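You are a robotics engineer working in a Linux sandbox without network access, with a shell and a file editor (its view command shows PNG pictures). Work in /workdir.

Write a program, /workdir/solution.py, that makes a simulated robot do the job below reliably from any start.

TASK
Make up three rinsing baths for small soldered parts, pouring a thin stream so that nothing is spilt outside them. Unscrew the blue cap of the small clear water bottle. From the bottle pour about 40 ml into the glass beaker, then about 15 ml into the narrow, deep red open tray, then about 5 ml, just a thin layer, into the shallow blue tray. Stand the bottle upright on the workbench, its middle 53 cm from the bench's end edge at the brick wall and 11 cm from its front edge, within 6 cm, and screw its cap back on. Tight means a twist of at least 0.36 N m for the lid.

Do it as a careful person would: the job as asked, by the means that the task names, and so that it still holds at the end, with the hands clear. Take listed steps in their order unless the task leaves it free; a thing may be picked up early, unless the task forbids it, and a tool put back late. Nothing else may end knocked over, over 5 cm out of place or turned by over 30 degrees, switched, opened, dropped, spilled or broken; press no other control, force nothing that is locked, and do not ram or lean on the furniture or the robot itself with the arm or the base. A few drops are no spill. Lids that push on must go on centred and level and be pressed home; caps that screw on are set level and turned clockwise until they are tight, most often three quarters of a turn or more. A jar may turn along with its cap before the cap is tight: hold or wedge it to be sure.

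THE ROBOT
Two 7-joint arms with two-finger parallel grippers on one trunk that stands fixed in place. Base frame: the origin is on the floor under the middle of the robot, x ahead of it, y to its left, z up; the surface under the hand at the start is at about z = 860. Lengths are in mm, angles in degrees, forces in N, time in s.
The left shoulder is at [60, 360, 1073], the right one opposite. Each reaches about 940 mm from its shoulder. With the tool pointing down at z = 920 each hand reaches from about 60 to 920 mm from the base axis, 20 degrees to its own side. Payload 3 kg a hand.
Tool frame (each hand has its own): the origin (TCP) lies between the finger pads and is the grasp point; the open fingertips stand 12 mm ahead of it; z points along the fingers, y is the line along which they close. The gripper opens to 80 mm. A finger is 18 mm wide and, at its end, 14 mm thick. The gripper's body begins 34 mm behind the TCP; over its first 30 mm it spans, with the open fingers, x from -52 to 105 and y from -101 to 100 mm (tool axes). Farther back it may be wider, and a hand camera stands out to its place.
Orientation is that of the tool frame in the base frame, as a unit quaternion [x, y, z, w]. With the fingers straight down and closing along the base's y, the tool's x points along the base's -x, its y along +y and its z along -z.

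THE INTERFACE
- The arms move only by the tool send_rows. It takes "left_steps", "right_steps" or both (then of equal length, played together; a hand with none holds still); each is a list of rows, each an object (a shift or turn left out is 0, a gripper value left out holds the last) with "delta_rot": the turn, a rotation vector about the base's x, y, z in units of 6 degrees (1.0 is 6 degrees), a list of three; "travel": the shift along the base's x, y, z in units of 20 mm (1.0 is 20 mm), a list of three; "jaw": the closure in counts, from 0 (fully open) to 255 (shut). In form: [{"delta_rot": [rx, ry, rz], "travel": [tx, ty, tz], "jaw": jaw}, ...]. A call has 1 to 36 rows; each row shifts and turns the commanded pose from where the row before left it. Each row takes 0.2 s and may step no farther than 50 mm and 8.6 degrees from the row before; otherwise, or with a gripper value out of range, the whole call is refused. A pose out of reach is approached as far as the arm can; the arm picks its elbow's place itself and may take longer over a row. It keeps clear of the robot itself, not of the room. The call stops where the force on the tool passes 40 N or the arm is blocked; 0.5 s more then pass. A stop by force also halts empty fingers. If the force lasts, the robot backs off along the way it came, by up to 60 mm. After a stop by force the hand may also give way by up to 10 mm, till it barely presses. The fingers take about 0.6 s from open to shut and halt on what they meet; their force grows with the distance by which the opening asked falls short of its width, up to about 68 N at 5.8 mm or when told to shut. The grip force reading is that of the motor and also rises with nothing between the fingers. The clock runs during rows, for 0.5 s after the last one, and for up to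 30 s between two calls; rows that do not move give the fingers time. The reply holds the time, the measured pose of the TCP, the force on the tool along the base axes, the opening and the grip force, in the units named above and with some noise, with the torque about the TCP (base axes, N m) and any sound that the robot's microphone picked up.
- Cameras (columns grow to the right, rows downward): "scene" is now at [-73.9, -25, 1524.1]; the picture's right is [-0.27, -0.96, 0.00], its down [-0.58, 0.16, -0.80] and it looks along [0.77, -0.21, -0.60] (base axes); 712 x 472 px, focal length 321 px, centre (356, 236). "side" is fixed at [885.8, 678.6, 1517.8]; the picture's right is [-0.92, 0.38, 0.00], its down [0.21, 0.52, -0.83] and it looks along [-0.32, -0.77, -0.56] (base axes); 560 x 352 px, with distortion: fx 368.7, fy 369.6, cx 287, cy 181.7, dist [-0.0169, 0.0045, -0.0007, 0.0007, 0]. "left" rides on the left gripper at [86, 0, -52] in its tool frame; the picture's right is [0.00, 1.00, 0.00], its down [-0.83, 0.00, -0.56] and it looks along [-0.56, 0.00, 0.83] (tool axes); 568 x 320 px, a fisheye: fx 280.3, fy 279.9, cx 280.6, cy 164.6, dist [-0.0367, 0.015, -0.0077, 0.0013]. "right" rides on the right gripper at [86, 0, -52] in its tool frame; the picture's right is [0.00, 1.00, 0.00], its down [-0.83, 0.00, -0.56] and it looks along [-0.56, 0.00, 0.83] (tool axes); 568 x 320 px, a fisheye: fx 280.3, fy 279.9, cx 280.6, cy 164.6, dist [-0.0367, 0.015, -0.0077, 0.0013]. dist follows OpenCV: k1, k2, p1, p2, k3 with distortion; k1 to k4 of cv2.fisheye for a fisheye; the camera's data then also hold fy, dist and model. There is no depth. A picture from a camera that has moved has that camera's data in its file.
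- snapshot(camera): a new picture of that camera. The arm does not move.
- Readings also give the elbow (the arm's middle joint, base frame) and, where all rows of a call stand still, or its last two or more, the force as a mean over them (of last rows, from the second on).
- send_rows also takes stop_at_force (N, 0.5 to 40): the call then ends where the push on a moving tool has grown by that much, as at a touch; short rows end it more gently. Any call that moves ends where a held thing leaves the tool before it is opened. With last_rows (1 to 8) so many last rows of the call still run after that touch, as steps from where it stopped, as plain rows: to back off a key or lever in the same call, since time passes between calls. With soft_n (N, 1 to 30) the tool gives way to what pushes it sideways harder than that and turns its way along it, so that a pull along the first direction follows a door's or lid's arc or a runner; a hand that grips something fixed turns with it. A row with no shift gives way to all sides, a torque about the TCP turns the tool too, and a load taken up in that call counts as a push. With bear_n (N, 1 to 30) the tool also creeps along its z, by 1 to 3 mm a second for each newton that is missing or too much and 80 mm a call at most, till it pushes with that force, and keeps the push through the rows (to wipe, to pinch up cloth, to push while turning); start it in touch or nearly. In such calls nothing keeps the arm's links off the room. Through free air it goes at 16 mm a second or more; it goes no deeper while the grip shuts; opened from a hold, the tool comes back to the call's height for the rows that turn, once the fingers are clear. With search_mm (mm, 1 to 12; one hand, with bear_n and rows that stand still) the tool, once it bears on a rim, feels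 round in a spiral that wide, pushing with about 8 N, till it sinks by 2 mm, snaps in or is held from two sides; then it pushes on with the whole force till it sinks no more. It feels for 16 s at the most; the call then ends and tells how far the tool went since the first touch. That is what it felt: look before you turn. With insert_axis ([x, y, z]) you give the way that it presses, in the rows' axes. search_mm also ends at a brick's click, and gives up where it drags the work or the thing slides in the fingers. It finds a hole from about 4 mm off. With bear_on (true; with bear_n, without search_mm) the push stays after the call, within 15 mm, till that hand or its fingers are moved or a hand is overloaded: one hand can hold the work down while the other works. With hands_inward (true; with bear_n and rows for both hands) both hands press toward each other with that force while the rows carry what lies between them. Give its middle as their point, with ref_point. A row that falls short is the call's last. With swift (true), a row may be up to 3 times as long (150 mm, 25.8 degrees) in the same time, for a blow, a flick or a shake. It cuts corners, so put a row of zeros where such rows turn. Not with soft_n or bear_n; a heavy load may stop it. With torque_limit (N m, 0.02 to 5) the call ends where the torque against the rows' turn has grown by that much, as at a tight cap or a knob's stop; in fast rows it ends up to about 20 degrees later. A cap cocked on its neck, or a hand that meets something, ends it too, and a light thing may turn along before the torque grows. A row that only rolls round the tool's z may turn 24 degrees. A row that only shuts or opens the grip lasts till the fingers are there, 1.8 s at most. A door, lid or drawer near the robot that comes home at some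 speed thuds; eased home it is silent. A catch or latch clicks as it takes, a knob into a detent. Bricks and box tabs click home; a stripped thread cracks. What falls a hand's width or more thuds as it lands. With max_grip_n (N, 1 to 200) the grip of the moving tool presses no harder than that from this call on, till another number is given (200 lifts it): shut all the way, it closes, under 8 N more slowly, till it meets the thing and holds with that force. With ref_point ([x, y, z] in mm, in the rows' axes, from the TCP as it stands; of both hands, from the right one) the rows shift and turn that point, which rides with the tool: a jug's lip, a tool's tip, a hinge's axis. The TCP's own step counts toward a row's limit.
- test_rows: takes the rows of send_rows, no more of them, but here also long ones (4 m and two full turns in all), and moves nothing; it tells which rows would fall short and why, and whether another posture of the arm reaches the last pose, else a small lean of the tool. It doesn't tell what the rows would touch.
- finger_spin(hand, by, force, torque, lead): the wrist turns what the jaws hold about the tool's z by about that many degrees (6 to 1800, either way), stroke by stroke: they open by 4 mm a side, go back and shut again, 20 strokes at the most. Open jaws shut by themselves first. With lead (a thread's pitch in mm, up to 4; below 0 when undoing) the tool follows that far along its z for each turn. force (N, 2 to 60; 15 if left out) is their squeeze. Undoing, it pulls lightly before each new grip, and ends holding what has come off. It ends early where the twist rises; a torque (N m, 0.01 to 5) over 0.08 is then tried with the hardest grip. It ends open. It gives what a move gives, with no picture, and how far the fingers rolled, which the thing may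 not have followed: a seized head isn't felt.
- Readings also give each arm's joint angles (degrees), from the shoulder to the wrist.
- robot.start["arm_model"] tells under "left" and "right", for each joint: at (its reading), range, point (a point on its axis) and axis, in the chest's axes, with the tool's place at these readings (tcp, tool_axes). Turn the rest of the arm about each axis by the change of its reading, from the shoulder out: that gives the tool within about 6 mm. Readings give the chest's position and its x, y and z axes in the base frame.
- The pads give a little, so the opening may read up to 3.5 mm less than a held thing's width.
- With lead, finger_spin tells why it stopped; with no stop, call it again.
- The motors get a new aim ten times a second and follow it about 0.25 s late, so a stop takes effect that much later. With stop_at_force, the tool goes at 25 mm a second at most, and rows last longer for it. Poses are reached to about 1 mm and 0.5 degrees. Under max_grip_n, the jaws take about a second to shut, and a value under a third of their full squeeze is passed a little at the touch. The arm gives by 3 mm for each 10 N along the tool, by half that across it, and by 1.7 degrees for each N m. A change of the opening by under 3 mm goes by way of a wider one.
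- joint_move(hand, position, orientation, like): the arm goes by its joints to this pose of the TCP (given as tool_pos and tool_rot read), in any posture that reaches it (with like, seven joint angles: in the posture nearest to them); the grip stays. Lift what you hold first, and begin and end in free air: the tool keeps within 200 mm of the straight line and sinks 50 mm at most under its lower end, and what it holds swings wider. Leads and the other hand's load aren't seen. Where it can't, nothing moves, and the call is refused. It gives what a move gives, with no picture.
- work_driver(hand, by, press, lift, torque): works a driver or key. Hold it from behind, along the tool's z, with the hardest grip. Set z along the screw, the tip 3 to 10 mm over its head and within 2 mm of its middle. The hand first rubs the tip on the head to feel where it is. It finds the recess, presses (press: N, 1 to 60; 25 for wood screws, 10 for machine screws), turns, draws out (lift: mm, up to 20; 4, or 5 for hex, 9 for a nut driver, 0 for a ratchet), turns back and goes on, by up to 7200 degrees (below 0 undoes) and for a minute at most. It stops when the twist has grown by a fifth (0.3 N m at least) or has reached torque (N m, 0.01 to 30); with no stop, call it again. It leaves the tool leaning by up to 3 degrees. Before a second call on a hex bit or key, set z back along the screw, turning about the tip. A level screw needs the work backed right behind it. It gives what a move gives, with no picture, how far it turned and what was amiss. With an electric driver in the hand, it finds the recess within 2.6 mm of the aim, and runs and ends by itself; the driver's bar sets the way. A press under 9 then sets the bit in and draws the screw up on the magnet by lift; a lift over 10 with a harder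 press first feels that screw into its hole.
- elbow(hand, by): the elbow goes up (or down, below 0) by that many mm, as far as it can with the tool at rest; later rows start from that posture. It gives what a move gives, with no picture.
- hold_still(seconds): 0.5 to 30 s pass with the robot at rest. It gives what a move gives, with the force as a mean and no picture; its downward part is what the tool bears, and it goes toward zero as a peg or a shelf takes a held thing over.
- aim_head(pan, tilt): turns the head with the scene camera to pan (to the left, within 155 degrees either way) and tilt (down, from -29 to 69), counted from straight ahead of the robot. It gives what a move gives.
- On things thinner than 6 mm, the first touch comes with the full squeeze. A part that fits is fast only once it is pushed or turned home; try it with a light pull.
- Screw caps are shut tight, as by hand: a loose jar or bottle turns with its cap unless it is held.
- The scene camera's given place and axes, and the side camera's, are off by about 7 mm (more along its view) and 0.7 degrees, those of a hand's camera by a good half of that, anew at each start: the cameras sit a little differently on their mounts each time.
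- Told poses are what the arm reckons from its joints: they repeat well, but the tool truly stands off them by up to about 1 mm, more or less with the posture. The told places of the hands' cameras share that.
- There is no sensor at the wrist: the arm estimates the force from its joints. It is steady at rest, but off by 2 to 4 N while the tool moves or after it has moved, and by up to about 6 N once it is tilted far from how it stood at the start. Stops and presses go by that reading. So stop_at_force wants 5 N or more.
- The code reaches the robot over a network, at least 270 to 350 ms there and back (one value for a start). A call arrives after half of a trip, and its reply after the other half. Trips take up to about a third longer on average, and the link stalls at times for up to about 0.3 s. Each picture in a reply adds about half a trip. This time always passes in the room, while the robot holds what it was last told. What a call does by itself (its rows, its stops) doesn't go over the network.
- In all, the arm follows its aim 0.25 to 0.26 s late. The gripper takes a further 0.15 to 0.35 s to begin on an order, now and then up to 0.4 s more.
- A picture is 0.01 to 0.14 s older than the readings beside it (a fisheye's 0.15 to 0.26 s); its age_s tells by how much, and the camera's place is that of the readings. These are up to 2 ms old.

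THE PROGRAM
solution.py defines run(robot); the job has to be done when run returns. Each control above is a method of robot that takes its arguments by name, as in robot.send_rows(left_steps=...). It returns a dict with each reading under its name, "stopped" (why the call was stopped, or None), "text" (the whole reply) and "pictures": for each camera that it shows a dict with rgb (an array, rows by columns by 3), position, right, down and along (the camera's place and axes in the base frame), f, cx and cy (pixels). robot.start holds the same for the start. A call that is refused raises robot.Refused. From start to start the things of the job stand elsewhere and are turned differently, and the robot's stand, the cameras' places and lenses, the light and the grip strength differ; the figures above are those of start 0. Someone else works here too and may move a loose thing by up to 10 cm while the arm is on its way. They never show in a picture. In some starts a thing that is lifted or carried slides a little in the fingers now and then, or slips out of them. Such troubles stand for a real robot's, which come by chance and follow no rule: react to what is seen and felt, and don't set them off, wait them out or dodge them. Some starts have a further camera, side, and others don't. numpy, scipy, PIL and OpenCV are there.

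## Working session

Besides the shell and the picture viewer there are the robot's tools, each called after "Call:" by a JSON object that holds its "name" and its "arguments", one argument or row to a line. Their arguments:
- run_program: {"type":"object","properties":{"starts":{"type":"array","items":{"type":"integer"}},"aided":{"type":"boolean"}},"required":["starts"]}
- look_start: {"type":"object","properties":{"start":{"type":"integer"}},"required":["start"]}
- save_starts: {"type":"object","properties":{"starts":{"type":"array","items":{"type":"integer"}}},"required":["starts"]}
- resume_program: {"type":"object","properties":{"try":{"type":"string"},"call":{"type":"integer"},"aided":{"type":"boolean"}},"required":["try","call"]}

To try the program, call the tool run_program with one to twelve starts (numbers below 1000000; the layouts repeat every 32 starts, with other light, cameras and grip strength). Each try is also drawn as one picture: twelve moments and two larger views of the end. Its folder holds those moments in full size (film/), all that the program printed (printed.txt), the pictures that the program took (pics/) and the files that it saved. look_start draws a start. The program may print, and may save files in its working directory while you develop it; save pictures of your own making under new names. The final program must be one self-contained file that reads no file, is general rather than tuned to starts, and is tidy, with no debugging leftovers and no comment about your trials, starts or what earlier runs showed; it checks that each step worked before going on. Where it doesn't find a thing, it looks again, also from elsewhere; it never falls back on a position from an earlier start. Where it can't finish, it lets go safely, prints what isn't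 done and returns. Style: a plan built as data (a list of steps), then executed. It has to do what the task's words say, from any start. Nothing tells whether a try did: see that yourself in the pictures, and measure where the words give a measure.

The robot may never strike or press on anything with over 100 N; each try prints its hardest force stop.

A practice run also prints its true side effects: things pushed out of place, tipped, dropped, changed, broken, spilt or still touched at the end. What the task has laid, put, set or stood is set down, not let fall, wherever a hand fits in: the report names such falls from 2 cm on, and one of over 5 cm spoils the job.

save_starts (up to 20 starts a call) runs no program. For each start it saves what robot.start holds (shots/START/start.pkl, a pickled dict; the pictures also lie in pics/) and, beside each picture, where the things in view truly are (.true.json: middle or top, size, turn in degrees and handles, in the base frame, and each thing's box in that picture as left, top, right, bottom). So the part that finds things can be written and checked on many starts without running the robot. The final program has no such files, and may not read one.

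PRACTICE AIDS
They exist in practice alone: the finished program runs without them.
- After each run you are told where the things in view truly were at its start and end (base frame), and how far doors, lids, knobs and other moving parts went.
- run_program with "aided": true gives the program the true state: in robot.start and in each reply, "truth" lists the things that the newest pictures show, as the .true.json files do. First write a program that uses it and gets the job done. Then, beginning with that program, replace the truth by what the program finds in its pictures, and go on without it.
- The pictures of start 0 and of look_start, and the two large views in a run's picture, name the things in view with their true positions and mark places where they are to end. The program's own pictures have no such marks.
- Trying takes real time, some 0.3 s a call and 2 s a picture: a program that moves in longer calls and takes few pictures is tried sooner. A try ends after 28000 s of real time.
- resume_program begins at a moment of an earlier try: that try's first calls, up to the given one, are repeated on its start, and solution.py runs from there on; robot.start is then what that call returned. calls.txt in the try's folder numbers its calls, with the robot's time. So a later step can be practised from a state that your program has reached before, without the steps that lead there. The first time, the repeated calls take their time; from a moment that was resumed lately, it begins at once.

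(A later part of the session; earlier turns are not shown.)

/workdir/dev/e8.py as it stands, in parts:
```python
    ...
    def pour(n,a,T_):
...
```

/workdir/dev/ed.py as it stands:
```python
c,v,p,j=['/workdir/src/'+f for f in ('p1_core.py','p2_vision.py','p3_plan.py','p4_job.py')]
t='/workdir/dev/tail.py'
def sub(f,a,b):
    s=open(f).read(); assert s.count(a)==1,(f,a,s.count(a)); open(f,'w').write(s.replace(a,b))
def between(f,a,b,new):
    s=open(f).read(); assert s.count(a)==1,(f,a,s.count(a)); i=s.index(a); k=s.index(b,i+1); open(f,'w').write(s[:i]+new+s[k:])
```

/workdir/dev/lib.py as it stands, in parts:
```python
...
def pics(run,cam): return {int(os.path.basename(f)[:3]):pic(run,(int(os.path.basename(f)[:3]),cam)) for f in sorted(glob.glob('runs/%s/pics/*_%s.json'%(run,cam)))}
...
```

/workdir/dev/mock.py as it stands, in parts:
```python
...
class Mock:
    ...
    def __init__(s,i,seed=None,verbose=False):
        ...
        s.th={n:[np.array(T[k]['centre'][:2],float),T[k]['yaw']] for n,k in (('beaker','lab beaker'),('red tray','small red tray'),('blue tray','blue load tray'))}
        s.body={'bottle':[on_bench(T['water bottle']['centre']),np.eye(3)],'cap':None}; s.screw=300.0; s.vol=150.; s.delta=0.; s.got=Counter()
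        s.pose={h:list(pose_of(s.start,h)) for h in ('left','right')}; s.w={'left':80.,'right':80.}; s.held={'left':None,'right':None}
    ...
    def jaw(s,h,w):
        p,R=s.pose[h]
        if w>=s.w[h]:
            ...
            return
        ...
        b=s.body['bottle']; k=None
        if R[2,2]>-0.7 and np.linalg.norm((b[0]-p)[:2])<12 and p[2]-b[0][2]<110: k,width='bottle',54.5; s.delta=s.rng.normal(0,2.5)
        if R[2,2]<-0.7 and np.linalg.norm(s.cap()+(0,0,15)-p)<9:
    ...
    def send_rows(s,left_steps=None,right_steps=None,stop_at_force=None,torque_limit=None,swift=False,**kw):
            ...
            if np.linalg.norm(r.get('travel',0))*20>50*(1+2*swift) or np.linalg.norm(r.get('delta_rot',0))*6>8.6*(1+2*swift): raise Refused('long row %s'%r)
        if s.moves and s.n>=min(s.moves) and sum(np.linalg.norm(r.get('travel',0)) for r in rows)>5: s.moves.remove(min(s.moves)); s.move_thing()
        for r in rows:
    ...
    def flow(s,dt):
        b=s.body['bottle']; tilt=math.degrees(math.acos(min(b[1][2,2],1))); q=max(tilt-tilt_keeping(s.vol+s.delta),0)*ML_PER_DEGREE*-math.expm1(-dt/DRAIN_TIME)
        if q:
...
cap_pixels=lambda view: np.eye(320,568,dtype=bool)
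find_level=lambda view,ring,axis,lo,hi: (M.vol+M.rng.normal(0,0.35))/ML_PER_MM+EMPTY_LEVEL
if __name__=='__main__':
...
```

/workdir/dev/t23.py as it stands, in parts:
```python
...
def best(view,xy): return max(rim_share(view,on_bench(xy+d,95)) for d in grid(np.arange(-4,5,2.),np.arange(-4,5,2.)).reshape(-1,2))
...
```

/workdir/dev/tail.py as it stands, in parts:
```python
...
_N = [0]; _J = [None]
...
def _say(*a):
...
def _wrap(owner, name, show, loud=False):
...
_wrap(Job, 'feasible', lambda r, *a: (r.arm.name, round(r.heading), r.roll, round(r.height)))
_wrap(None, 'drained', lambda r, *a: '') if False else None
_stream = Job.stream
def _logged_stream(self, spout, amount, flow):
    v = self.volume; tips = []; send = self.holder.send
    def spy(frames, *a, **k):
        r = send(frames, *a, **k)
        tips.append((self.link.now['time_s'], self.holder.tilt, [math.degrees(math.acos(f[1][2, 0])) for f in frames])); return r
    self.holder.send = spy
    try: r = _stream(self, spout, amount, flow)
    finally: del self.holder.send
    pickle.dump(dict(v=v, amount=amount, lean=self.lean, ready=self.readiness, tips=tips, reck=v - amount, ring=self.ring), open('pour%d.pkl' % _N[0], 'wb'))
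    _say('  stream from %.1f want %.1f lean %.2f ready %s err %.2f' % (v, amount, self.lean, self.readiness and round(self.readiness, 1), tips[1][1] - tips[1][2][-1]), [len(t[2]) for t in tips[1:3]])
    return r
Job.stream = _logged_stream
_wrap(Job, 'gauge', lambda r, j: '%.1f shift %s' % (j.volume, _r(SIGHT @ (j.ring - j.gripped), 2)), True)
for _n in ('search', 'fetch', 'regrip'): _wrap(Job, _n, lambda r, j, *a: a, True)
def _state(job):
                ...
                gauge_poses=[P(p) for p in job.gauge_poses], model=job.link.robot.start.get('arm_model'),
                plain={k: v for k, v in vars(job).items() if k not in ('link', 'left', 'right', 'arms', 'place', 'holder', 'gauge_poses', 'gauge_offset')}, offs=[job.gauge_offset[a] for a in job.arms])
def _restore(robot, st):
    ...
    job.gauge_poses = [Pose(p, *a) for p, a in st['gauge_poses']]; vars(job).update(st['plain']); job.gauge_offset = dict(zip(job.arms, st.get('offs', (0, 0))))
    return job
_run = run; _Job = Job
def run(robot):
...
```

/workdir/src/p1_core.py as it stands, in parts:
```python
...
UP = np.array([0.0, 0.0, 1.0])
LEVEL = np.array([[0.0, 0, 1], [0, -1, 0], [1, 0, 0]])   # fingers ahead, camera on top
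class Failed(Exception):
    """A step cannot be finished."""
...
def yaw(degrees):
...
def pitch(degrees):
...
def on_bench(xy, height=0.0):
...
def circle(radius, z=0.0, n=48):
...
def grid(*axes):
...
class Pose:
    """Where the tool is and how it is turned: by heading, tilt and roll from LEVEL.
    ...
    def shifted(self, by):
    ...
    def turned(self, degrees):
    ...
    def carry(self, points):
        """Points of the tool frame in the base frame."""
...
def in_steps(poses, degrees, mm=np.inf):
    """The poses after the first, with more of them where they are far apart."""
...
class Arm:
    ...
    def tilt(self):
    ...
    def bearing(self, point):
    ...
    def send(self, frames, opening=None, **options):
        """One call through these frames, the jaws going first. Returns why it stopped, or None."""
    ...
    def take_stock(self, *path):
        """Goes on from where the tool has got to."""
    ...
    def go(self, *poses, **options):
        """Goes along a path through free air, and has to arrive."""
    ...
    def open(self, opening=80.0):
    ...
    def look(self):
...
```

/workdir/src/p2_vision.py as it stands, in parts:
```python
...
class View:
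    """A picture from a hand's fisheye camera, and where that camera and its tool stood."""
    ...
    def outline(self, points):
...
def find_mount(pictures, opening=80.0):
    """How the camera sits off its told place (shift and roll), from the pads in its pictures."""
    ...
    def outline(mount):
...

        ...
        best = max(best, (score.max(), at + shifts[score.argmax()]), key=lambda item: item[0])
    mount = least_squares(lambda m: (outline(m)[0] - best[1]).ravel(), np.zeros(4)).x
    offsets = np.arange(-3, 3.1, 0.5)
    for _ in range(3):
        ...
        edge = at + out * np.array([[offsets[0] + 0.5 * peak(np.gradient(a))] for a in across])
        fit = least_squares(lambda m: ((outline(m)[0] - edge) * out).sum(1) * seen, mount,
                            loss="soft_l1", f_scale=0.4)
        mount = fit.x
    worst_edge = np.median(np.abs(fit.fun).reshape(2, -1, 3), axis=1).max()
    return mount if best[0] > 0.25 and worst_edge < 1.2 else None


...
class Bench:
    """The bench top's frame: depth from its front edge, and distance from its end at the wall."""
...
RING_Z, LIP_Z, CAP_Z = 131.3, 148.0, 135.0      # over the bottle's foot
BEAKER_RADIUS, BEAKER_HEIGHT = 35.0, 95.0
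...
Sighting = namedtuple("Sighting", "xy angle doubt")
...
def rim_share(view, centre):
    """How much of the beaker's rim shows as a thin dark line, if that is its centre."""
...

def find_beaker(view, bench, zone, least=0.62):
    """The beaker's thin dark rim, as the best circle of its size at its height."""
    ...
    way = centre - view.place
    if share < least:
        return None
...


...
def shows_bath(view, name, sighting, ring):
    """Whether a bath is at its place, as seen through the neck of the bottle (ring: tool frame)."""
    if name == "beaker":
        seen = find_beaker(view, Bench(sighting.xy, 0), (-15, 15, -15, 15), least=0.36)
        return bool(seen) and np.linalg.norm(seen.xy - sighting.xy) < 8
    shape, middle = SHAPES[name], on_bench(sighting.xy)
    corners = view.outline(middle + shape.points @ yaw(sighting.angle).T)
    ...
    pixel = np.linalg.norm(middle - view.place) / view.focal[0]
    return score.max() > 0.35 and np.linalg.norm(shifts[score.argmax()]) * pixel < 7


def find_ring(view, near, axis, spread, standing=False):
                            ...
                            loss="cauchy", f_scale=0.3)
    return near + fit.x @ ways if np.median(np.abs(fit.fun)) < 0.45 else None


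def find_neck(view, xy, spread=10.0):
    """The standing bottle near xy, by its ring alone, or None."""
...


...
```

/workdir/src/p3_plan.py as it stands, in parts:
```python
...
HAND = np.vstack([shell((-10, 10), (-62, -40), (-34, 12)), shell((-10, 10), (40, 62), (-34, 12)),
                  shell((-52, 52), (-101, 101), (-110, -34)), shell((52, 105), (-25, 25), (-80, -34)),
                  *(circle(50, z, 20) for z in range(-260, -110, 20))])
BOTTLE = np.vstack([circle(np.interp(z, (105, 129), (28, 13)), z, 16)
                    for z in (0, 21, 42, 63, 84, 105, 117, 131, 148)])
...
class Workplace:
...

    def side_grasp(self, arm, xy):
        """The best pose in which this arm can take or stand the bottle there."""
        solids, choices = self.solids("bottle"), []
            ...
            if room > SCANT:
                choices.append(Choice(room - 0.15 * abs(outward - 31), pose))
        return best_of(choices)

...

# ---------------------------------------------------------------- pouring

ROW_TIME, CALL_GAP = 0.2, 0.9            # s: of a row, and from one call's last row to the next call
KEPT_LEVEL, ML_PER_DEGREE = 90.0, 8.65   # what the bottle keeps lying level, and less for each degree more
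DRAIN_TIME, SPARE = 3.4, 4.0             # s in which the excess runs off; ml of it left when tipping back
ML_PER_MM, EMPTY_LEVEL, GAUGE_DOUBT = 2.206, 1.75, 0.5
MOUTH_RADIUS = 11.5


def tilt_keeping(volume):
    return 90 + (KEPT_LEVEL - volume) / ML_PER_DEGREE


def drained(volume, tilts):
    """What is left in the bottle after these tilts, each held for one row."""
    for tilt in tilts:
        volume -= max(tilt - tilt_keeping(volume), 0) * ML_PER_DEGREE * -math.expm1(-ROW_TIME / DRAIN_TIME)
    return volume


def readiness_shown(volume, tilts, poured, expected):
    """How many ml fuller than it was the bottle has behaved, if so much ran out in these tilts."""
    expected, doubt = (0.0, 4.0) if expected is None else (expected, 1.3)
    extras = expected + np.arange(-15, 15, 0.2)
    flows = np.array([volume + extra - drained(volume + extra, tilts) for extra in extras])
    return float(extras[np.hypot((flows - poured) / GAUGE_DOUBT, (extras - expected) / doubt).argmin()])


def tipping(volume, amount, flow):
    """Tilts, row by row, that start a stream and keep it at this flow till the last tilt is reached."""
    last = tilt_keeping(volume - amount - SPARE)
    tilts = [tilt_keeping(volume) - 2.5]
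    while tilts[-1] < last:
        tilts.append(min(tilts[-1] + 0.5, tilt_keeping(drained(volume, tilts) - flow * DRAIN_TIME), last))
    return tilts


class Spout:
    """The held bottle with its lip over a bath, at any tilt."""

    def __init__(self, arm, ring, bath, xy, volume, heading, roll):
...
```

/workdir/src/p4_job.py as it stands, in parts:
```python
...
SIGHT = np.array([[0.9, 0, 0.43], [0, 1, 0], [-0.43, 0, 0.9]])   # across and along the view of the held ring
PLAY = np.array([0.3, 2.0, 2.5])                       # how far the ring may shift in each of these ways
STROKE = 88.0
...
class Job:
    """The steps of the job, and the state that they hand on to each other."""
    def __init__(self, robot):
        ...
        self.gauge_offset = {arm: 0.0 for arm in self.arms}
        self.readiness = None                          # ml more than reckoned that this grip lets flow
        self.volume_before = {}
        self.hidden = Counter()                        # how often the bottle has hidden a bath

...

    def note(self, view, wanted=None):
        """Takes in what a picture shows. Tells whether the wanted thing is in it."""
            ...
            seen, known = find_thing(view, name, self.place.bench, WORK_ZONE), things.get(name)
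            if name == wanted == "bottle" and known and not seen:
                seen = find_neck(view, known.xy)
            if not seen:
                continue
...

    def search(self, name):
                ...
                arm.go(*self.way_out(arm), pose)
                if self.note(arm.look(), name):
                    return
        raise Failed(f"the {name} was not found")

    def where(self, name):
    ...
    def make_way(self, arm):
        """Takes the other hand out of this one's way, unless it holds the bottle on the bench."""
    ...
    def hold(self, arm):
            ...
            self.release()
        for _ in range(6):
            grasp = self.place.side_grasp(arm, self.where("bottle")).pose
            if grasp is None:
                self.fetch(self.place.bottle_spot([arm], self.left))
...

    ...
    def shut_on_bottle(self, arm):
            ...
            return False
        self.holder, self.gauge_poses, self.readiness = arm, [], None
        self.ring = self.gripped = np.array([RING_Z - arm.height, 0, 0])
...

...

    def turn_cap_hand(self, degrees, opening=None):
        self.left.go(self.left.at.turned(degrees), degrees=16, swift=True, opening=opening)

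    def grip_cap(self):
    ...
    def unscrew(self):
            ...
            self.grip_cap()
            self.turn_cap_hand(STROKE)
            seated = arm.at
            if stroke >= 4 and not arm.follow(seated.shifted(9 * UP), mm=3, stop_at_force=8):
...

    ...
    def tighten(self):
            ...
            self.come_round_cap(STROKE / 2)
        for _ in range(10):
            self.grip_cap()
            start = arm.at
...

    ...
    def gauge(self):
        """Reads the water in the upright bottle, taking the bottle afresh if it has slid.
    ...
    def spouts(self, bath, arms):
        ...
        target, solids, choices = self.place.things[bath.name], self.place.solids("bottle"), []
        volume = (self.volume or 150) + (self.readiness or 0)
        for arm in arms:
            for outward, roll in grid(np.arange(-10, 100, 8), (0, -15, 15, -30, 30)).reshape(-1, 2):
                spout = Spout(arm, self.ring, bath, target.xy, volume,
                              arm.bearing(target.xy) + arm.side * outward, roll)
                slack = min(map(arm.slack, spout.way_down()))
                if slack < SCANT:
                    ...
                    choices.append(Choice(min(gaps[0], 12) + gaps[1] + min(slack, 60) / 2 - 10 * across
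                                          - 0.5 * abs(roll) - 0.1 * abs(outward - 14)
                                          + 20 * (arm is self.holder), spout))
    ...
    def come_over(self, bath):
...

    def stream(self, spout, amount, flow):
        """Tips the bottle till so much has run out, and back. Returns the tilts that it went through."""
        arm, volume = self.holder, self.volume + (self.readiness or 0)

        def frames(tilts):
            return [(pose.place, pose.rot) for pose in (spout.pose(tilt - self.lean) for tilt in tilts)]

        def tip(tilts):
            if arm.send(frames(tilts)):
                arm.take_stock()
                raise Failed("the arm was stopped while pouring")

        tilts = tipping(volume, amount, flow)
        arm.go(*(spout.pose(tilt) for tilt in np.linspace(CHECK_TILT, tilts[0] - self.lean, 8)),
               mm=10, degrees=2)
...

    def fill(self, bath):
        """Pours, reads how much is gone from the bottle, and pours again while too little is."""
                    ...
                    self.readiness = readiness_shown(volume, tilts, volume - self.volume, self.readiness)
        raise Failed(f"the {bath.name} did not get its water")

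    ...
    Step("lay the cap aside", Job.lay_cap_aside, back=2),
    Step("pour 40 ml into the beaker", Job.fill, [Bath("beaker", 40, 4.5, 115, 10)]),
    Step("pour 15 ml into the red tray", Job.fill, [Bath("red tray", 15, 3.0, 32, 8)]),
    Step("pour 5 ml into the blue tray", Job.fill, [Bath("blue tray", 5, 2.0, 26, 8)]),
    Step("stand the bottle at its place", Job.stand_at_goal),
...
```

```bash
cd /workdir; cp -r src src_bak_025; cat > /tmp/e1.py <<'EOF'
exec(open('/workdir/dev/ed.py').read())
s=open(p).read(); i=s.index('# ---------------------------------------------------------------- pouring')
s=s[:i]+'''# ---------------------------------------------------------------- pouring

KEPT_LEVEL, ML_PER_DEGREE = 91.5, 8.65   # what the bottle keeps lying level, and less for each degree more
DRAIN_TIME, ROW_TIME = 3.4, 0.2          # s: in which the excess runs off, and of one row
ML_PER_MM, EMPTY_LEVEL = 2.206, 1.75
MOUTH_RADIUS = 11.5
CHECK_TILT = 65.0                        # at which the last look before a pour is taken
MOST_ROWS = 27                           # of steady stream in one call

Bath = namedtuple("Bath", "name amount tolerance flow lip_height lead")   # ml, ml, ml/s, mm, mm before its middle


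def tilt_keeping(volume):
    return 90 + (KEPT_LEVEL - volume) / ML_PER_DEGREE


class Readiness:
    """How many ml fuller than it is the bottle behaves in one grip, and how sure that is."""

    JERK, DRIFT, GAUGE = 1.4, 0.8, 0.3   # ml of doubt: from the arm's tilt, from pour to pour, in a reading

    def __init__(self):
        self.extra, self.doubt = 0.0, 3.5

    @staticmethod
    def share(amount, flow):
        """How much of an error in the extra shows in a pour."""
        return -math.expm1(-(amount / flow + 0.3) / DRAIN_TIME)

    def safe_amount(self, missing, bath):
        """The most that can be asked of one pour with little risk of too much."""
        scatter = self.share(missing, bath.flow) * math.hypot(self.doubt, self.JERK)
        return min(missing - max(2 * scatter - bath.tolerance, 0), MOST_ROWS * ROW_TIME * bath.flow)

    def learn(self, asked, poured, flow):
        share = self.share(asked, flow)
        gain = share * self.doubt ** 2 / (share ** 2 * (self.doubt ** 2 + self.JERK ** 2) + self.GAUGE ** 2)
        self.extra += gain * (poured - asked)
        self.doubt = math.hypot(self.doubt * math.sqrt(1 - gain * share), self.DRIFT)


def tipping(volume, amount, flow):
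    """Tilts, row by row, that start a stream, keep it at this flow till so much has run out, and end it."""
    rows = max(round(amount / flow / ROW_TIME), 1)
    excess = amount / rows / -math.expm1(-ROW_TIME / DRAIN_TIME)
    steady = tilt_keeping(volume - excess - amount / rows * np.arange(rows))
    return np.r_[steady[0] - (4.5, 3, 1.5), steady, steady[-1] - (1.5, 3, 5, 7, 8.5, 9)]


class Spout:
    """The held bottle with its lip over a bath, at any tilt."""

    def __init__(self, arm, ring, bath, xy, volume, outward, roll):
        self.arm, self.roll = arm, roll
        self.heading = arm.bearing(xy) + arm.side * outward
        self.high_heading = arm.bearing(xy) + arm.side * max(outward, 40)     # keeps the wrist bent
        self.foot = ring - (RING_Z, 0, 0)
        self.xy = xy - bath.lead * yaw(self.heading)[:2, 0]
        self.onset = tilt_keeping(volume)
        self.height = max(bath.lip_height, 25 + LIP_Z * math.cos(math.radians(self.onset)))

    def with_lip(self, place, heading, tilt, roll):
        pose = Pose((0, 0, 0), heading, tilt, roll)
        lip = pose.carry(self.foot + (LIP_Z, 0, 0)) + MOUTH_RADIUS * yaw(heading) @ pitch(tilt)[:, 0]
        return pose.shifted(place - lip)

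    def pose(self, tilt):
        """With the lip as low as the bottle's foot allows."""
        rise = 200 * max(math.cos(math.radians(tilt)) - math.cos(math.radians(self.onset)), 0)
        return self.with_lip(on_bench(self.xy, self.height + rise), self.heading, tilt, self.roll)

    def high(self, back=0.0, aside=0.0):
        place = on_bench(self.xy, 255) + yaw(self.high_heading) @ (-back, aside, 0)
        return self.with_lip(place, self.high_heading, 50, 0)

    def lookouts(self):
        """Poses from which the bath is seen beside the bottle."""
        pairs = [[self.high(back, side * aside) for side in (-1, 1)] for back, aside in ((70, 125), (130, 200))]
        return [pose for pair in pairs for pose in sorted(pair, key=self.arm.slack, reverse=True)]

    def way_down(self):
        return [self.high()] + [self.pose(tilt) for tilt in (CHECK_TILT, self.onset - 2.5, self.onset + 5)]

    def swept(self):
        """Points of the hand and the bottle on the way down."""
        body = np.vstack([HAND, self.foot + BOTTLE @ LEVEL])
        return np.vstack([pose.carry(body) for pose in in_steps(self.way_down(), 8, 40)])
'''
open(p,'w').write(s)
sub(j,'''        self.readiness = None                          # ml more than reckoned that this grip lets flow
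''','''        self.readiness = Readiness()
''')
sub(j,"self.holder, self.gauge_poses, self.readiness = arm, [], None","self.holder, self.gauge_poses, self.readiness = arm, [], Readiness()")
sub(j,'''        volume = (self.volume or 150) + (self.readiness or 0)
''','''        volume = (self.volume or 150) + self.readiness.extra
''')
sub(j,'''                spout = Spout(arm, self.ring, bath, target.xy, volume,
                              arm.bearing(target.xy) + arm.side * outward, roll)
''','''                spout = Spout(arm, self.ring, bath, target.xy, volume, outward, roll)
''')
sub(j,"0.1 * abs(outward - 14)","0.1 * abs(outward - 30)")
between(j,'    def stream(self','    def fill(self','''    def stream(self, spout, amount, flow):
        """Tips the bottle till so much has run out, and back."""
        arm = self.holder
        tilts = tipping(self.volume + self.readiness.extra, amount, flow) - self.lean
        arm.go(*map(spout.pose, np.linspace(CHECK_TILT, tilts[0], 8)), mm=10, degrees=2)
        self.volume, self.gauged = self.volume - amount, False
        poses = [spout.pose(tilt) for tilt in tilts]
        if arm.send([(pose.place, pose.rot) for pose in poses]):
            arm.take_stock()
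            raise Failed("the arm was stopped while pouring")
        arm.at = poses[-1]
        arm.go(spout.pose(CHECK_TILT), spout.high(), mm=25, degrees=3)

''')
between(j,'        for _ in range(10):\n            self.make_way(self.holder)','        raise Failed(f"the {bath.name} did not get','''        for _ in range(14):
            self.make_way(self.holder)
            if not (self.gauged and self.gauge_poses):
                self.gauge()
            poured = self.volume_before.setdefault(bath.name, self.volume) - self.volume
            if poured > bath.amount - bath.tolerance:
                print(f"{poured:.1f} ml are in the {bath.name}.")
                return
            spout = self.come_over(bath)
            if spout:
                volume, readiness = self.volume, self.readiness
                amount = readiness.safe_amount(bath.amount - poured, bath)
                self.stream(spout, amount, bath.flow)
                self.gauge()
                readiness.learn(amount, volume - self.volume, bath.flow)
''')
sub(j,'Bath("beaker", 40, 4.5, 115, 10)','Bath("beaker", 40, 1.6, 4.5, 115, 10)')
sub(j,'Bath("red tray", 15, 3.0, 32, 8)','Bath("red tray", 15, 1.0, 4.0, 32, 8)')
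sub(j,'Bath("blue tray", 5, 2.0, 26, 8)','Bath("blue tray", 5, 0.7, 3.5, 26, 8)')
sub(j,"PLAY = np.array([0.3, 2.0, 2.5]) ","PLAY = np.array([0.4, 2.0, 2.5]) ")
# unscrew: follow the thread up
sub(j,'''    def turn_cap_hand(self, degrees, opening=None):
        self.left.go(self.left.at.turned(degrees), degrees=16, swift=True, opening=opening)
''','''    def turn_cap_hand(self, degrees, rise=0.0, opening=None):
        self.left.go(self.left.at.turned(degrees).shifted(rise * UP), degrees=16, swift=True, opening=opening)
''')
sub(j,"            self.turn_cap_hand(STROKE)\n","            self.turn_cap_hand(STROKE, rise=0.7 if stroke <= 4 else 0.0)\n")
# mount
sub(v,'''    mount = least_squares(lambda m: (outline(m)[0] - best[1]).ravel(), np.zeros(4)).x
''','''    mount = np.r_[least_squares(lambda m: (outline((*m, 0))[0] - best[1]).ravel(), np.zeros(3)).x, 0]
''')
sub(v,'''        fit = least_squares(lambda m: ((outline(m)[0] - edge) * out).sum(1) * seen, mount,
                            loss="soft_l1", f_scale=0.4)
        mount = fit.x
    worst_edge = np.median(np.abs(fit.fun).reshape(2, -1, 3), axis=1).max()
''','''        fit = least_squares(lambda m: np.r_[((outline(m)[0] - edge) * out).sum(1) * seen, 2 * m[3]], mount,
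                            loss="soft_l1", f_scale=0.4)
        mount = fit.x
    worst_edge = np.median(np.abs(fit.fun[:-1]).reshape(2, -1, 3), axis=1).max()
''')
# bath seen through the neck
sub(v,'''        seen = find_beaker(view, Bench(sighting.xy, 0), (-15, 15, -15, 15), least=0.36)
        return bool(seen) and np.linalg.norm(seen.xy - sighting.xy) < 8
''','''        centres = sighting.xy + grid(np.arange(-4, 5, 2), np.arange(-4, 5, 2)).reshape(-1, 2)
        return max(rim_share(view, on_bench(xy, BEAKER_HEIGHT)) for xy in centres) > 0.43
''')
sub(v,'def find_beaker(view, bench, zone, least=0.62):','def find_beaker(view, bench, zone):')
sub(v,'    if share < least:','    if share < 0.62:')
sub(v,'''    return score.max() > 0.35 and np.linalg.norm(shifts[score.argmax()]) * pixel < 7
''','''    in_place = np.linalg.norm(shifts[:, 0], axis=1) * pixel < 7
    return score[in_place].max() > max(score.max() - 0.08, 0.35)
''')
sub(v,'''    return near + fit.x @ ways if np.median(np.abs(fit.fun)) < 0.45 else None
''','''    sharp = np.median(np.abs(fit.fun)) < (0.9 if standing and best[0] > 0.1 else 0.45)
    return near + fit.x @ ways if sharp else None
''')
between(t,"_wrap(None, 'drained'","_wrap(Job, 'gauge'",'''_stream = Job.stream
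def _logged_stream(self, spout, amount, flow):
    v = self.volume; tips = []; send = self.holder.send
    def spy(frames, *a, **k):
        r = send(frames, *a, **k)
        tips.append((self.link.now['time_s'], self.holder.tilt, [math.degrees(math.acos(f[1][2, 0])) for f in frames])); return r
    self.holder.send = spy
    try: _stream(self, spout, amount, flow)
    finally: del self.holder.send
    R = self.readiness
    pickle.dump(dict(v=v, amount=amount, flow=flow, lean=self.lean, ready=(R.extra, R.doubt), tips=tips, ring=self.ring), open('pour%d.pkl' % _N[0], 'wb'))
    _say('  pour %.1f-%.1f ready %.1f/%.1f' % (v, amount, R.extra, R.doubt))
Job.stream = _logged_stream
''')
sub(t,"plain={k: v for k, v in vars(job).items() if k not in ('link',","ready=vars(job.readiness).copy(), plain={k: v for k, v in vars(job).items() if k not in ('readiness', 'link',")
sub(t,"    return job\n_run = run","    job.readiness = Readiness(); vars(job.readiness).update(st.get('ready', {}))\n    return job\n_run = run")
m='/workdir/dev/mock.py'
sub(m,"s.delta=s.rng.normal(0,2.5)","s.delta=s.rng.normal(0,3.3)")
sub(m,"tilt_keeping(s.vol+s.delta),0)","tilt_keeping(s.vol+s.delta+s.jerk),0)")
sub(m,"s.delta=0.; s.got","s.delta=0.; s.jerk=0.; s.got")
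sub(m,"        if s.moves and s.n>=min(s.moves)","        s.jerk=s.rng.normal(0,1.4)\n        if s.moves and s.n>=min(s.moves)")
sub(m,"M.rng.normal(0,0.35)","M.rng.normal(0,0.2)")
EOF
python3 /tmp/e1.py; grep -n "def search" -A26 src/p4_job.py | head -5; (time python3 dev/mock.py 0-15) > /tmp/m1.txt 2>&1 & python3 dev/mock.py 16-31 > /tmp/m2.txt 2>&1; wait; cat /tmp/m1.txt /tmp/m2.txt
```

```text
58:    def search(self, name):
59-        """Looks for a thing at one spot after another with a free hand, beginning where it seemed to be."""
60-        bench, near = self.place.bench, GOAL
61-        spots = list(grid((120, 300), np.arange(150, 1001, 170)).reshape(-1, 2))
62-        followed = []
0 189 calls 422s cpu 5 {'beaker': 40.9, 'red tray': 14.7, 'blue tray': 5.1} goal 21 screw 300   ['Done.']
1 196 calls 433s cpu 4 {'beaker': 38.4, 'red tray': 14.8, 'blue tray': 5.3} goal 19 screw 300   ['Done.']
2 185 calls 408s cpu 4 {'beaker': 39.8, 'red tray': 15.1, 'blue tray': 4.6} goal 34 screw 300   ['Done.']
3 190 calls 430s cpu 4 {'beaker': 38.6, 'red tray': 15.1, 'blue tray': 5.3} goal 0 screw 300   ['Done.']
4 179 calls 404s cpu 4 {'beaker': 39.4, 'red tray': 14.2, 'blue tray': 5.0} goal 0 screw 300   ['Done.']
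5 151 calls 344s cpu 3 {'beaker': 39.5, 'red tray': 14.6, 'blue tray': 5.1} goal 0 screw 300   ['Done.']
6 185 calls 413s cpu 4 {'beaker': 39.2, 'red tray': 15.2, 'blue tray': 4.2} goal 19 screw 300   ['Done.']
7 156 calls 353s cpu 3 {'beaker': 41.0, 'red tray': 14.1, 'blue tray': 5.0} goal 0 screw 300   ['Done.']
8 156 calls 354s cpu 3 {'beaker': 40.4, 'red tray': 15.9, 'blue tray': 4.5} goal 0 screw 300   ['Done.']
9 190 calls 428s cpu 4 {'beaker': 38.9, 'red tray': 14.6, 'blue tray': 5.7} goal 0 screw 300   ['Done.']
10 151 calls 336s cpu 3 {'beaker': 39.2, 'red tray': 14.2, 'blue tray': 5.0} goal 0 screw 300   ['Done.']
11 185 calls 408s cpu 3 {'beaker': 40.8, 'red tray': 14.6, 'blue tray': 4.3} goal 0 screw 300   ['Done.']
12 196 calls 443s cpu 4 {'beaker': 41.0, 'red tray': 14.6, 'blue tray': 4.3} goal 19 screw 300   ['Done.']
13 185 calls 415s cpu 3 {'beaker': 39.1, 'red tray': 14.5, 'blue tray': 5.0} goal 0 screw 300   ['Done.']
14 196 calls 444s cpu 4 {'beaker': 40.1, 'red tray': 14.7, 'blue tray': 5.1} goal 9 screw 300   ['Done.']
15 196 calls 440s cpu 4 {'beaker': 40.6, 'red tray': 14.7, 'blue tray': 5.0} goal 19 screw 300   ['Done.']

real	1m6.679s
user	1m5.711s
sys	0m0.156s
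16 196 calls 439s cpu 4 {'beaker': 40.5, 'red tray': 15.8, 'blue tray': 5.4} goal 0 screw 300   ['Done.']
17 173 calls 388s cpu 3 {'beaker': 40.6, 'red tray': 15.7, 'blue tray': 5.3} goal 0 screw 300   ['Done.']
18 164 calls 369s cpu 3 {'beaker': 38.8, 'red tray': 14.9, 'blue tray': 5.0} goal 13 screw 300   ['Done.']
19 164 calls 373s cpu 4 {'beaker': 39.3, 'red tray': 15.9, 'blue tray': 5.7} goal 0 screw 300   ['Done.']
20 190 calls 427s cpu 4 {'beaker': 39.9, 'red tray': 15.6, 'blue tray': 5.0} goal 0 screw 300   ['Done.']
21 174 calls 384s cpu 3 {'beaker': 40.1, 'red tray': 14.6, 'blue tray': 4.7} goal 0 screw 300   ['Done.']
22 168 calls 374s cpu 4 {'beaker': 38.7, 'red tray': 15.1, 'blue tray': 4.4} goal 0 screw 300   ['Done.']
23 185 calls 419s cpu 3 {'beaker': 39.7, 'red tray': 14.1, 'blue tray': 4.5} goal 0 screw 300   ['Done.']
24 190 calls 425s cpu 4 {'beaker': 41.0, 'red tray': 15.2, 'blue tray': 5.1} goal 0 screw 300   ['Done.']
25 217 calls 464s cpu 4 {'beaker': 38.6, 'red tray': 14.7, 'blue tray': 4.4} goal 0 screw 300   ['Done.']
26 162 calls 363s cpu 3 {'beaker': 41.7, 'red tray': 15.8, 'blue tray': 4.7} goal 0 screw 300   ['Done.']
27 196 calls 433s cpu 4 {'beaker': 40.0, 'red tray': 14.8, 'blue tray': 5.3} goal 0 screw 300   ['Done.']
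28 179 calls 405s cpu 4 {'beaker': 39.6, 'red tray': 15.2, 'blue tray': 5.2} goal 0 screw 300   ['Done.']
29 162 calls 363s cpu 3 {'beaker': 40.3, 'red tray': 14.9, 'blue tray': 4.6} goal 33 screw 300   ['Done.']
30 151 calls 333s cpu 3 {'beaker': 39.6, 'red tray': 15.1, 'blue tray': 5.0} goal 18 screw 300   ['Done.']
31 185 calls 412s cpu 4 {'beaker': 39.2, 'red tray': 14.1, 'blue tray': 4.8} goal 19 screw 300   ['Done.']
```

```bash
cd /workdir; cat > /tmp/e2.py <<'EOF'
exec(open('/workdir/dev/ed.py').read())
sub(j,"    def note(self, view, wanted=None):","    def note(self, view, wanted=None, hint=None):")
sub(j,'''            if name == wanted == "bottle" and known and not seen:
                seen = find_neck(view, known.xy)
''','''            if name == wanted == "bottle" and (known or hint) and not seen:
                seen = find_neck(view, (known or hint).xy)
''')
sub(j,"                if self.note(arm.look(), name):\n                    return\n        raise Failed(f\"the {name} was not found\")","                if self.note(arm.look(), name, hint):\n                    return\n        raise Failed(f\"the {name} was not found\")")
sub(v,"def find_neck(view, xy, spread=10.0):","def find_neck(view, xy, spread=13.0):")
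sub(p,'''    def side_grasp(self, arm, xy):
        """The best pose in which this arm can take or stand the bottle there."""''','''    def side_grasp(self, arm, xy, liked=31):
        """The best pose in which this arm can take or stand the bottle there, turned outward about as liked."""''')
sub(p,"room - 0.15 * abs(outward - 31)","room - 0.15 * abs(outward - liked)")
sub(j,'''        for _ in range(6):
            grasp = self.place.side_grasp(arm, self.where("bottle")).pose
''','''        for outward in (31, 31, 55, 55, 79, 31):
            grasp = self.place.side_grasp(arm, self.where("bottle"), outward).pose
''')
EOF
python3 /tmp/e2.py
cat > dev/t24.py <<'EOF'
exec(open('/workdir/dev/t22.py').read().split("if __name__")[0])
print([(run[-3:],k,name[:4],was) for run,k,p,m,name,s,r,was in S if not shows_bath(View(p,m),name,Sighting(np.array(s[0]),s[1],1),r)],len(S))
n=0;bad=[]
for run,k,p,m,name,s,r,was in S:
    for d in circle(16,n=4)[:,:2]:
        n+=1
        if shows_bath(View(p,m),name,Sighting(np.array(s[0])+d,s[1],1),r): bad.append((run[-3:],k,name[:4],d.round()))
print(n,bad)
for run in '024_start82 024_start95 025_start96 025_start115 025_start101 025_start108 027_start7 021_start23 021_start12'.split():
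    for cam in ('left','right'):
        P=pics(run,cam); m=find_mount([P[k] for k in sorted(P)[:3]]); print(run,cam,None if m is None else m.round(1), [l.split('find_mount')[1].strip() for l in open('runs/%s/log.txt'%run) if 'find_mount' in l] if cam=='right' else '')
EOF
python3 dev/t24.py
```

```text
[] 33
132 [('101', 180, 'blue', array([-16.,   0.])), ('101', 187, 'blue', array([-16.,   0.])), ('108', 164, 'red ', array([16.,  0.])), ('108', 164, 'red ', array([-16.,   0.]))]
024_start82 left [-2.6 -0.1  2.5  0.2] 
024_start82 right [ 2.4  1.2 -5.   0.8] ['[-2.6, -0.1, 2.5, 0.2]', '[2.4, 1.2, -5.0, 0.8]']
024_start95 left [ 1.   2.7 -3.3  0.3] 
024_start95 right [ 2.3 -1.1 -3.2  0.1] ['[1.0, 2.7, -3.3, 0.3]', '[2.3, -1.1, -3.2, 0.1]']
025_start96 left [-1.2 -0.4 -8.6 -0.1] 
025_start96 right [-5.   1.1 -6.2 -0.1] ['[-1.2, -0.4, -8.6, -0.1]', '[-5.1, 1.1, -6.2, -0.1]']
025_start115 left [ 1.9 -3.7  0.3 -0.1] 
025_start115 right [ 0.9  2.1  3.3 -0.3] ['[1.9, -3.7, 0.3, -0.1]', '[0.9, 2.1, 3.3, -0.3]']
025_start101 left [ 0.7 -0.4  4.3 -0.2] 
025_start101 right [ 3.4  0.2  3.6 -0.5] ['[0.7, -0.4, 4.3, -0.2]', '[3.4, 0.2, 3.6, -0.5]']
025_start108 left [ 7.2 -2.9  3.3  0.1] 
025_start108 right [ 0.3 -1.4  7.3 -0.1] ['None', 'None', '[7.3, -3.0, 3.1, 0.2]', '[0.3, -1.4, 7.3, -0.1]']
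027_start7 left [-0.5  0.3 -4.5 -0.1] 
027_start7 right [5.1 2.5 7.2 0.4] ['[-0.4, 0.3, -4.5, -0.1]', '[5.1, 2.5, 7.3, 0.4]']
021_start23 left [-0.  -4.6  4.4 -0.1] 
021_start23 right [-2.2  1.5 11.4  0.2] ['[-0.0, -4.6, 4.4, -0.1]', '[-0.6, 0.4, 8.7, 0.2]']
021_start12 left [-1.4  1.1 -5.5  0.1] 
021_start12 right [-0.   0.2 -0.9 -0.1] ['[-1.4, 1.1, -5.5, 0.1]', '[-0.0, 0.1, -1.0, -0.1]']
```

```bash
cd /workdir; python3 dev/mock.py 0,25,16 1; python3 build.py dev 0-10 a=5
```

```text
0 236 calls 505s cpu 5 {'beaker': 39.2, 'red tray': 15.8, 'blue tray': 4.5} goal 45 screw 300 ['105 moved blue tray', '112 moved red tray', '127 lost bottle', '156 slid bottle'] {'left hits bottle': (0, 127)} ['Could not pour 15 ml into the red tray: the bottle is not between the fingers.', 'Done.']
25 254 calls 532s cpu 5 {'beaker': 39.5, 'red tray': 15.0, 'blue tray': 4.5} goal 0 screw 300 ['19 lost bottle', '67 moved beaker', '119 moved blue tray', '130 lost bottle'] {'left hits bottle': (0, 130)} ['Could not take hold of the bottle: the bottle is not between the fingers.', 'Could not pour 15 ml into the red tray: the bottle is not between the fingers.', 'Done.']
16 236 calls 507s cpu 5 {'beaker': 41.3, 'red tray': 14.4, 'blue tray': 5.6} goal 0 screw 300 ['19 lost bottle', '35 moved beaker', '38 moved blue tray', '120 slid bottle']  ['Could not take hold of the bottle: the bottle is not between the fingers.', 'Done.']
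```

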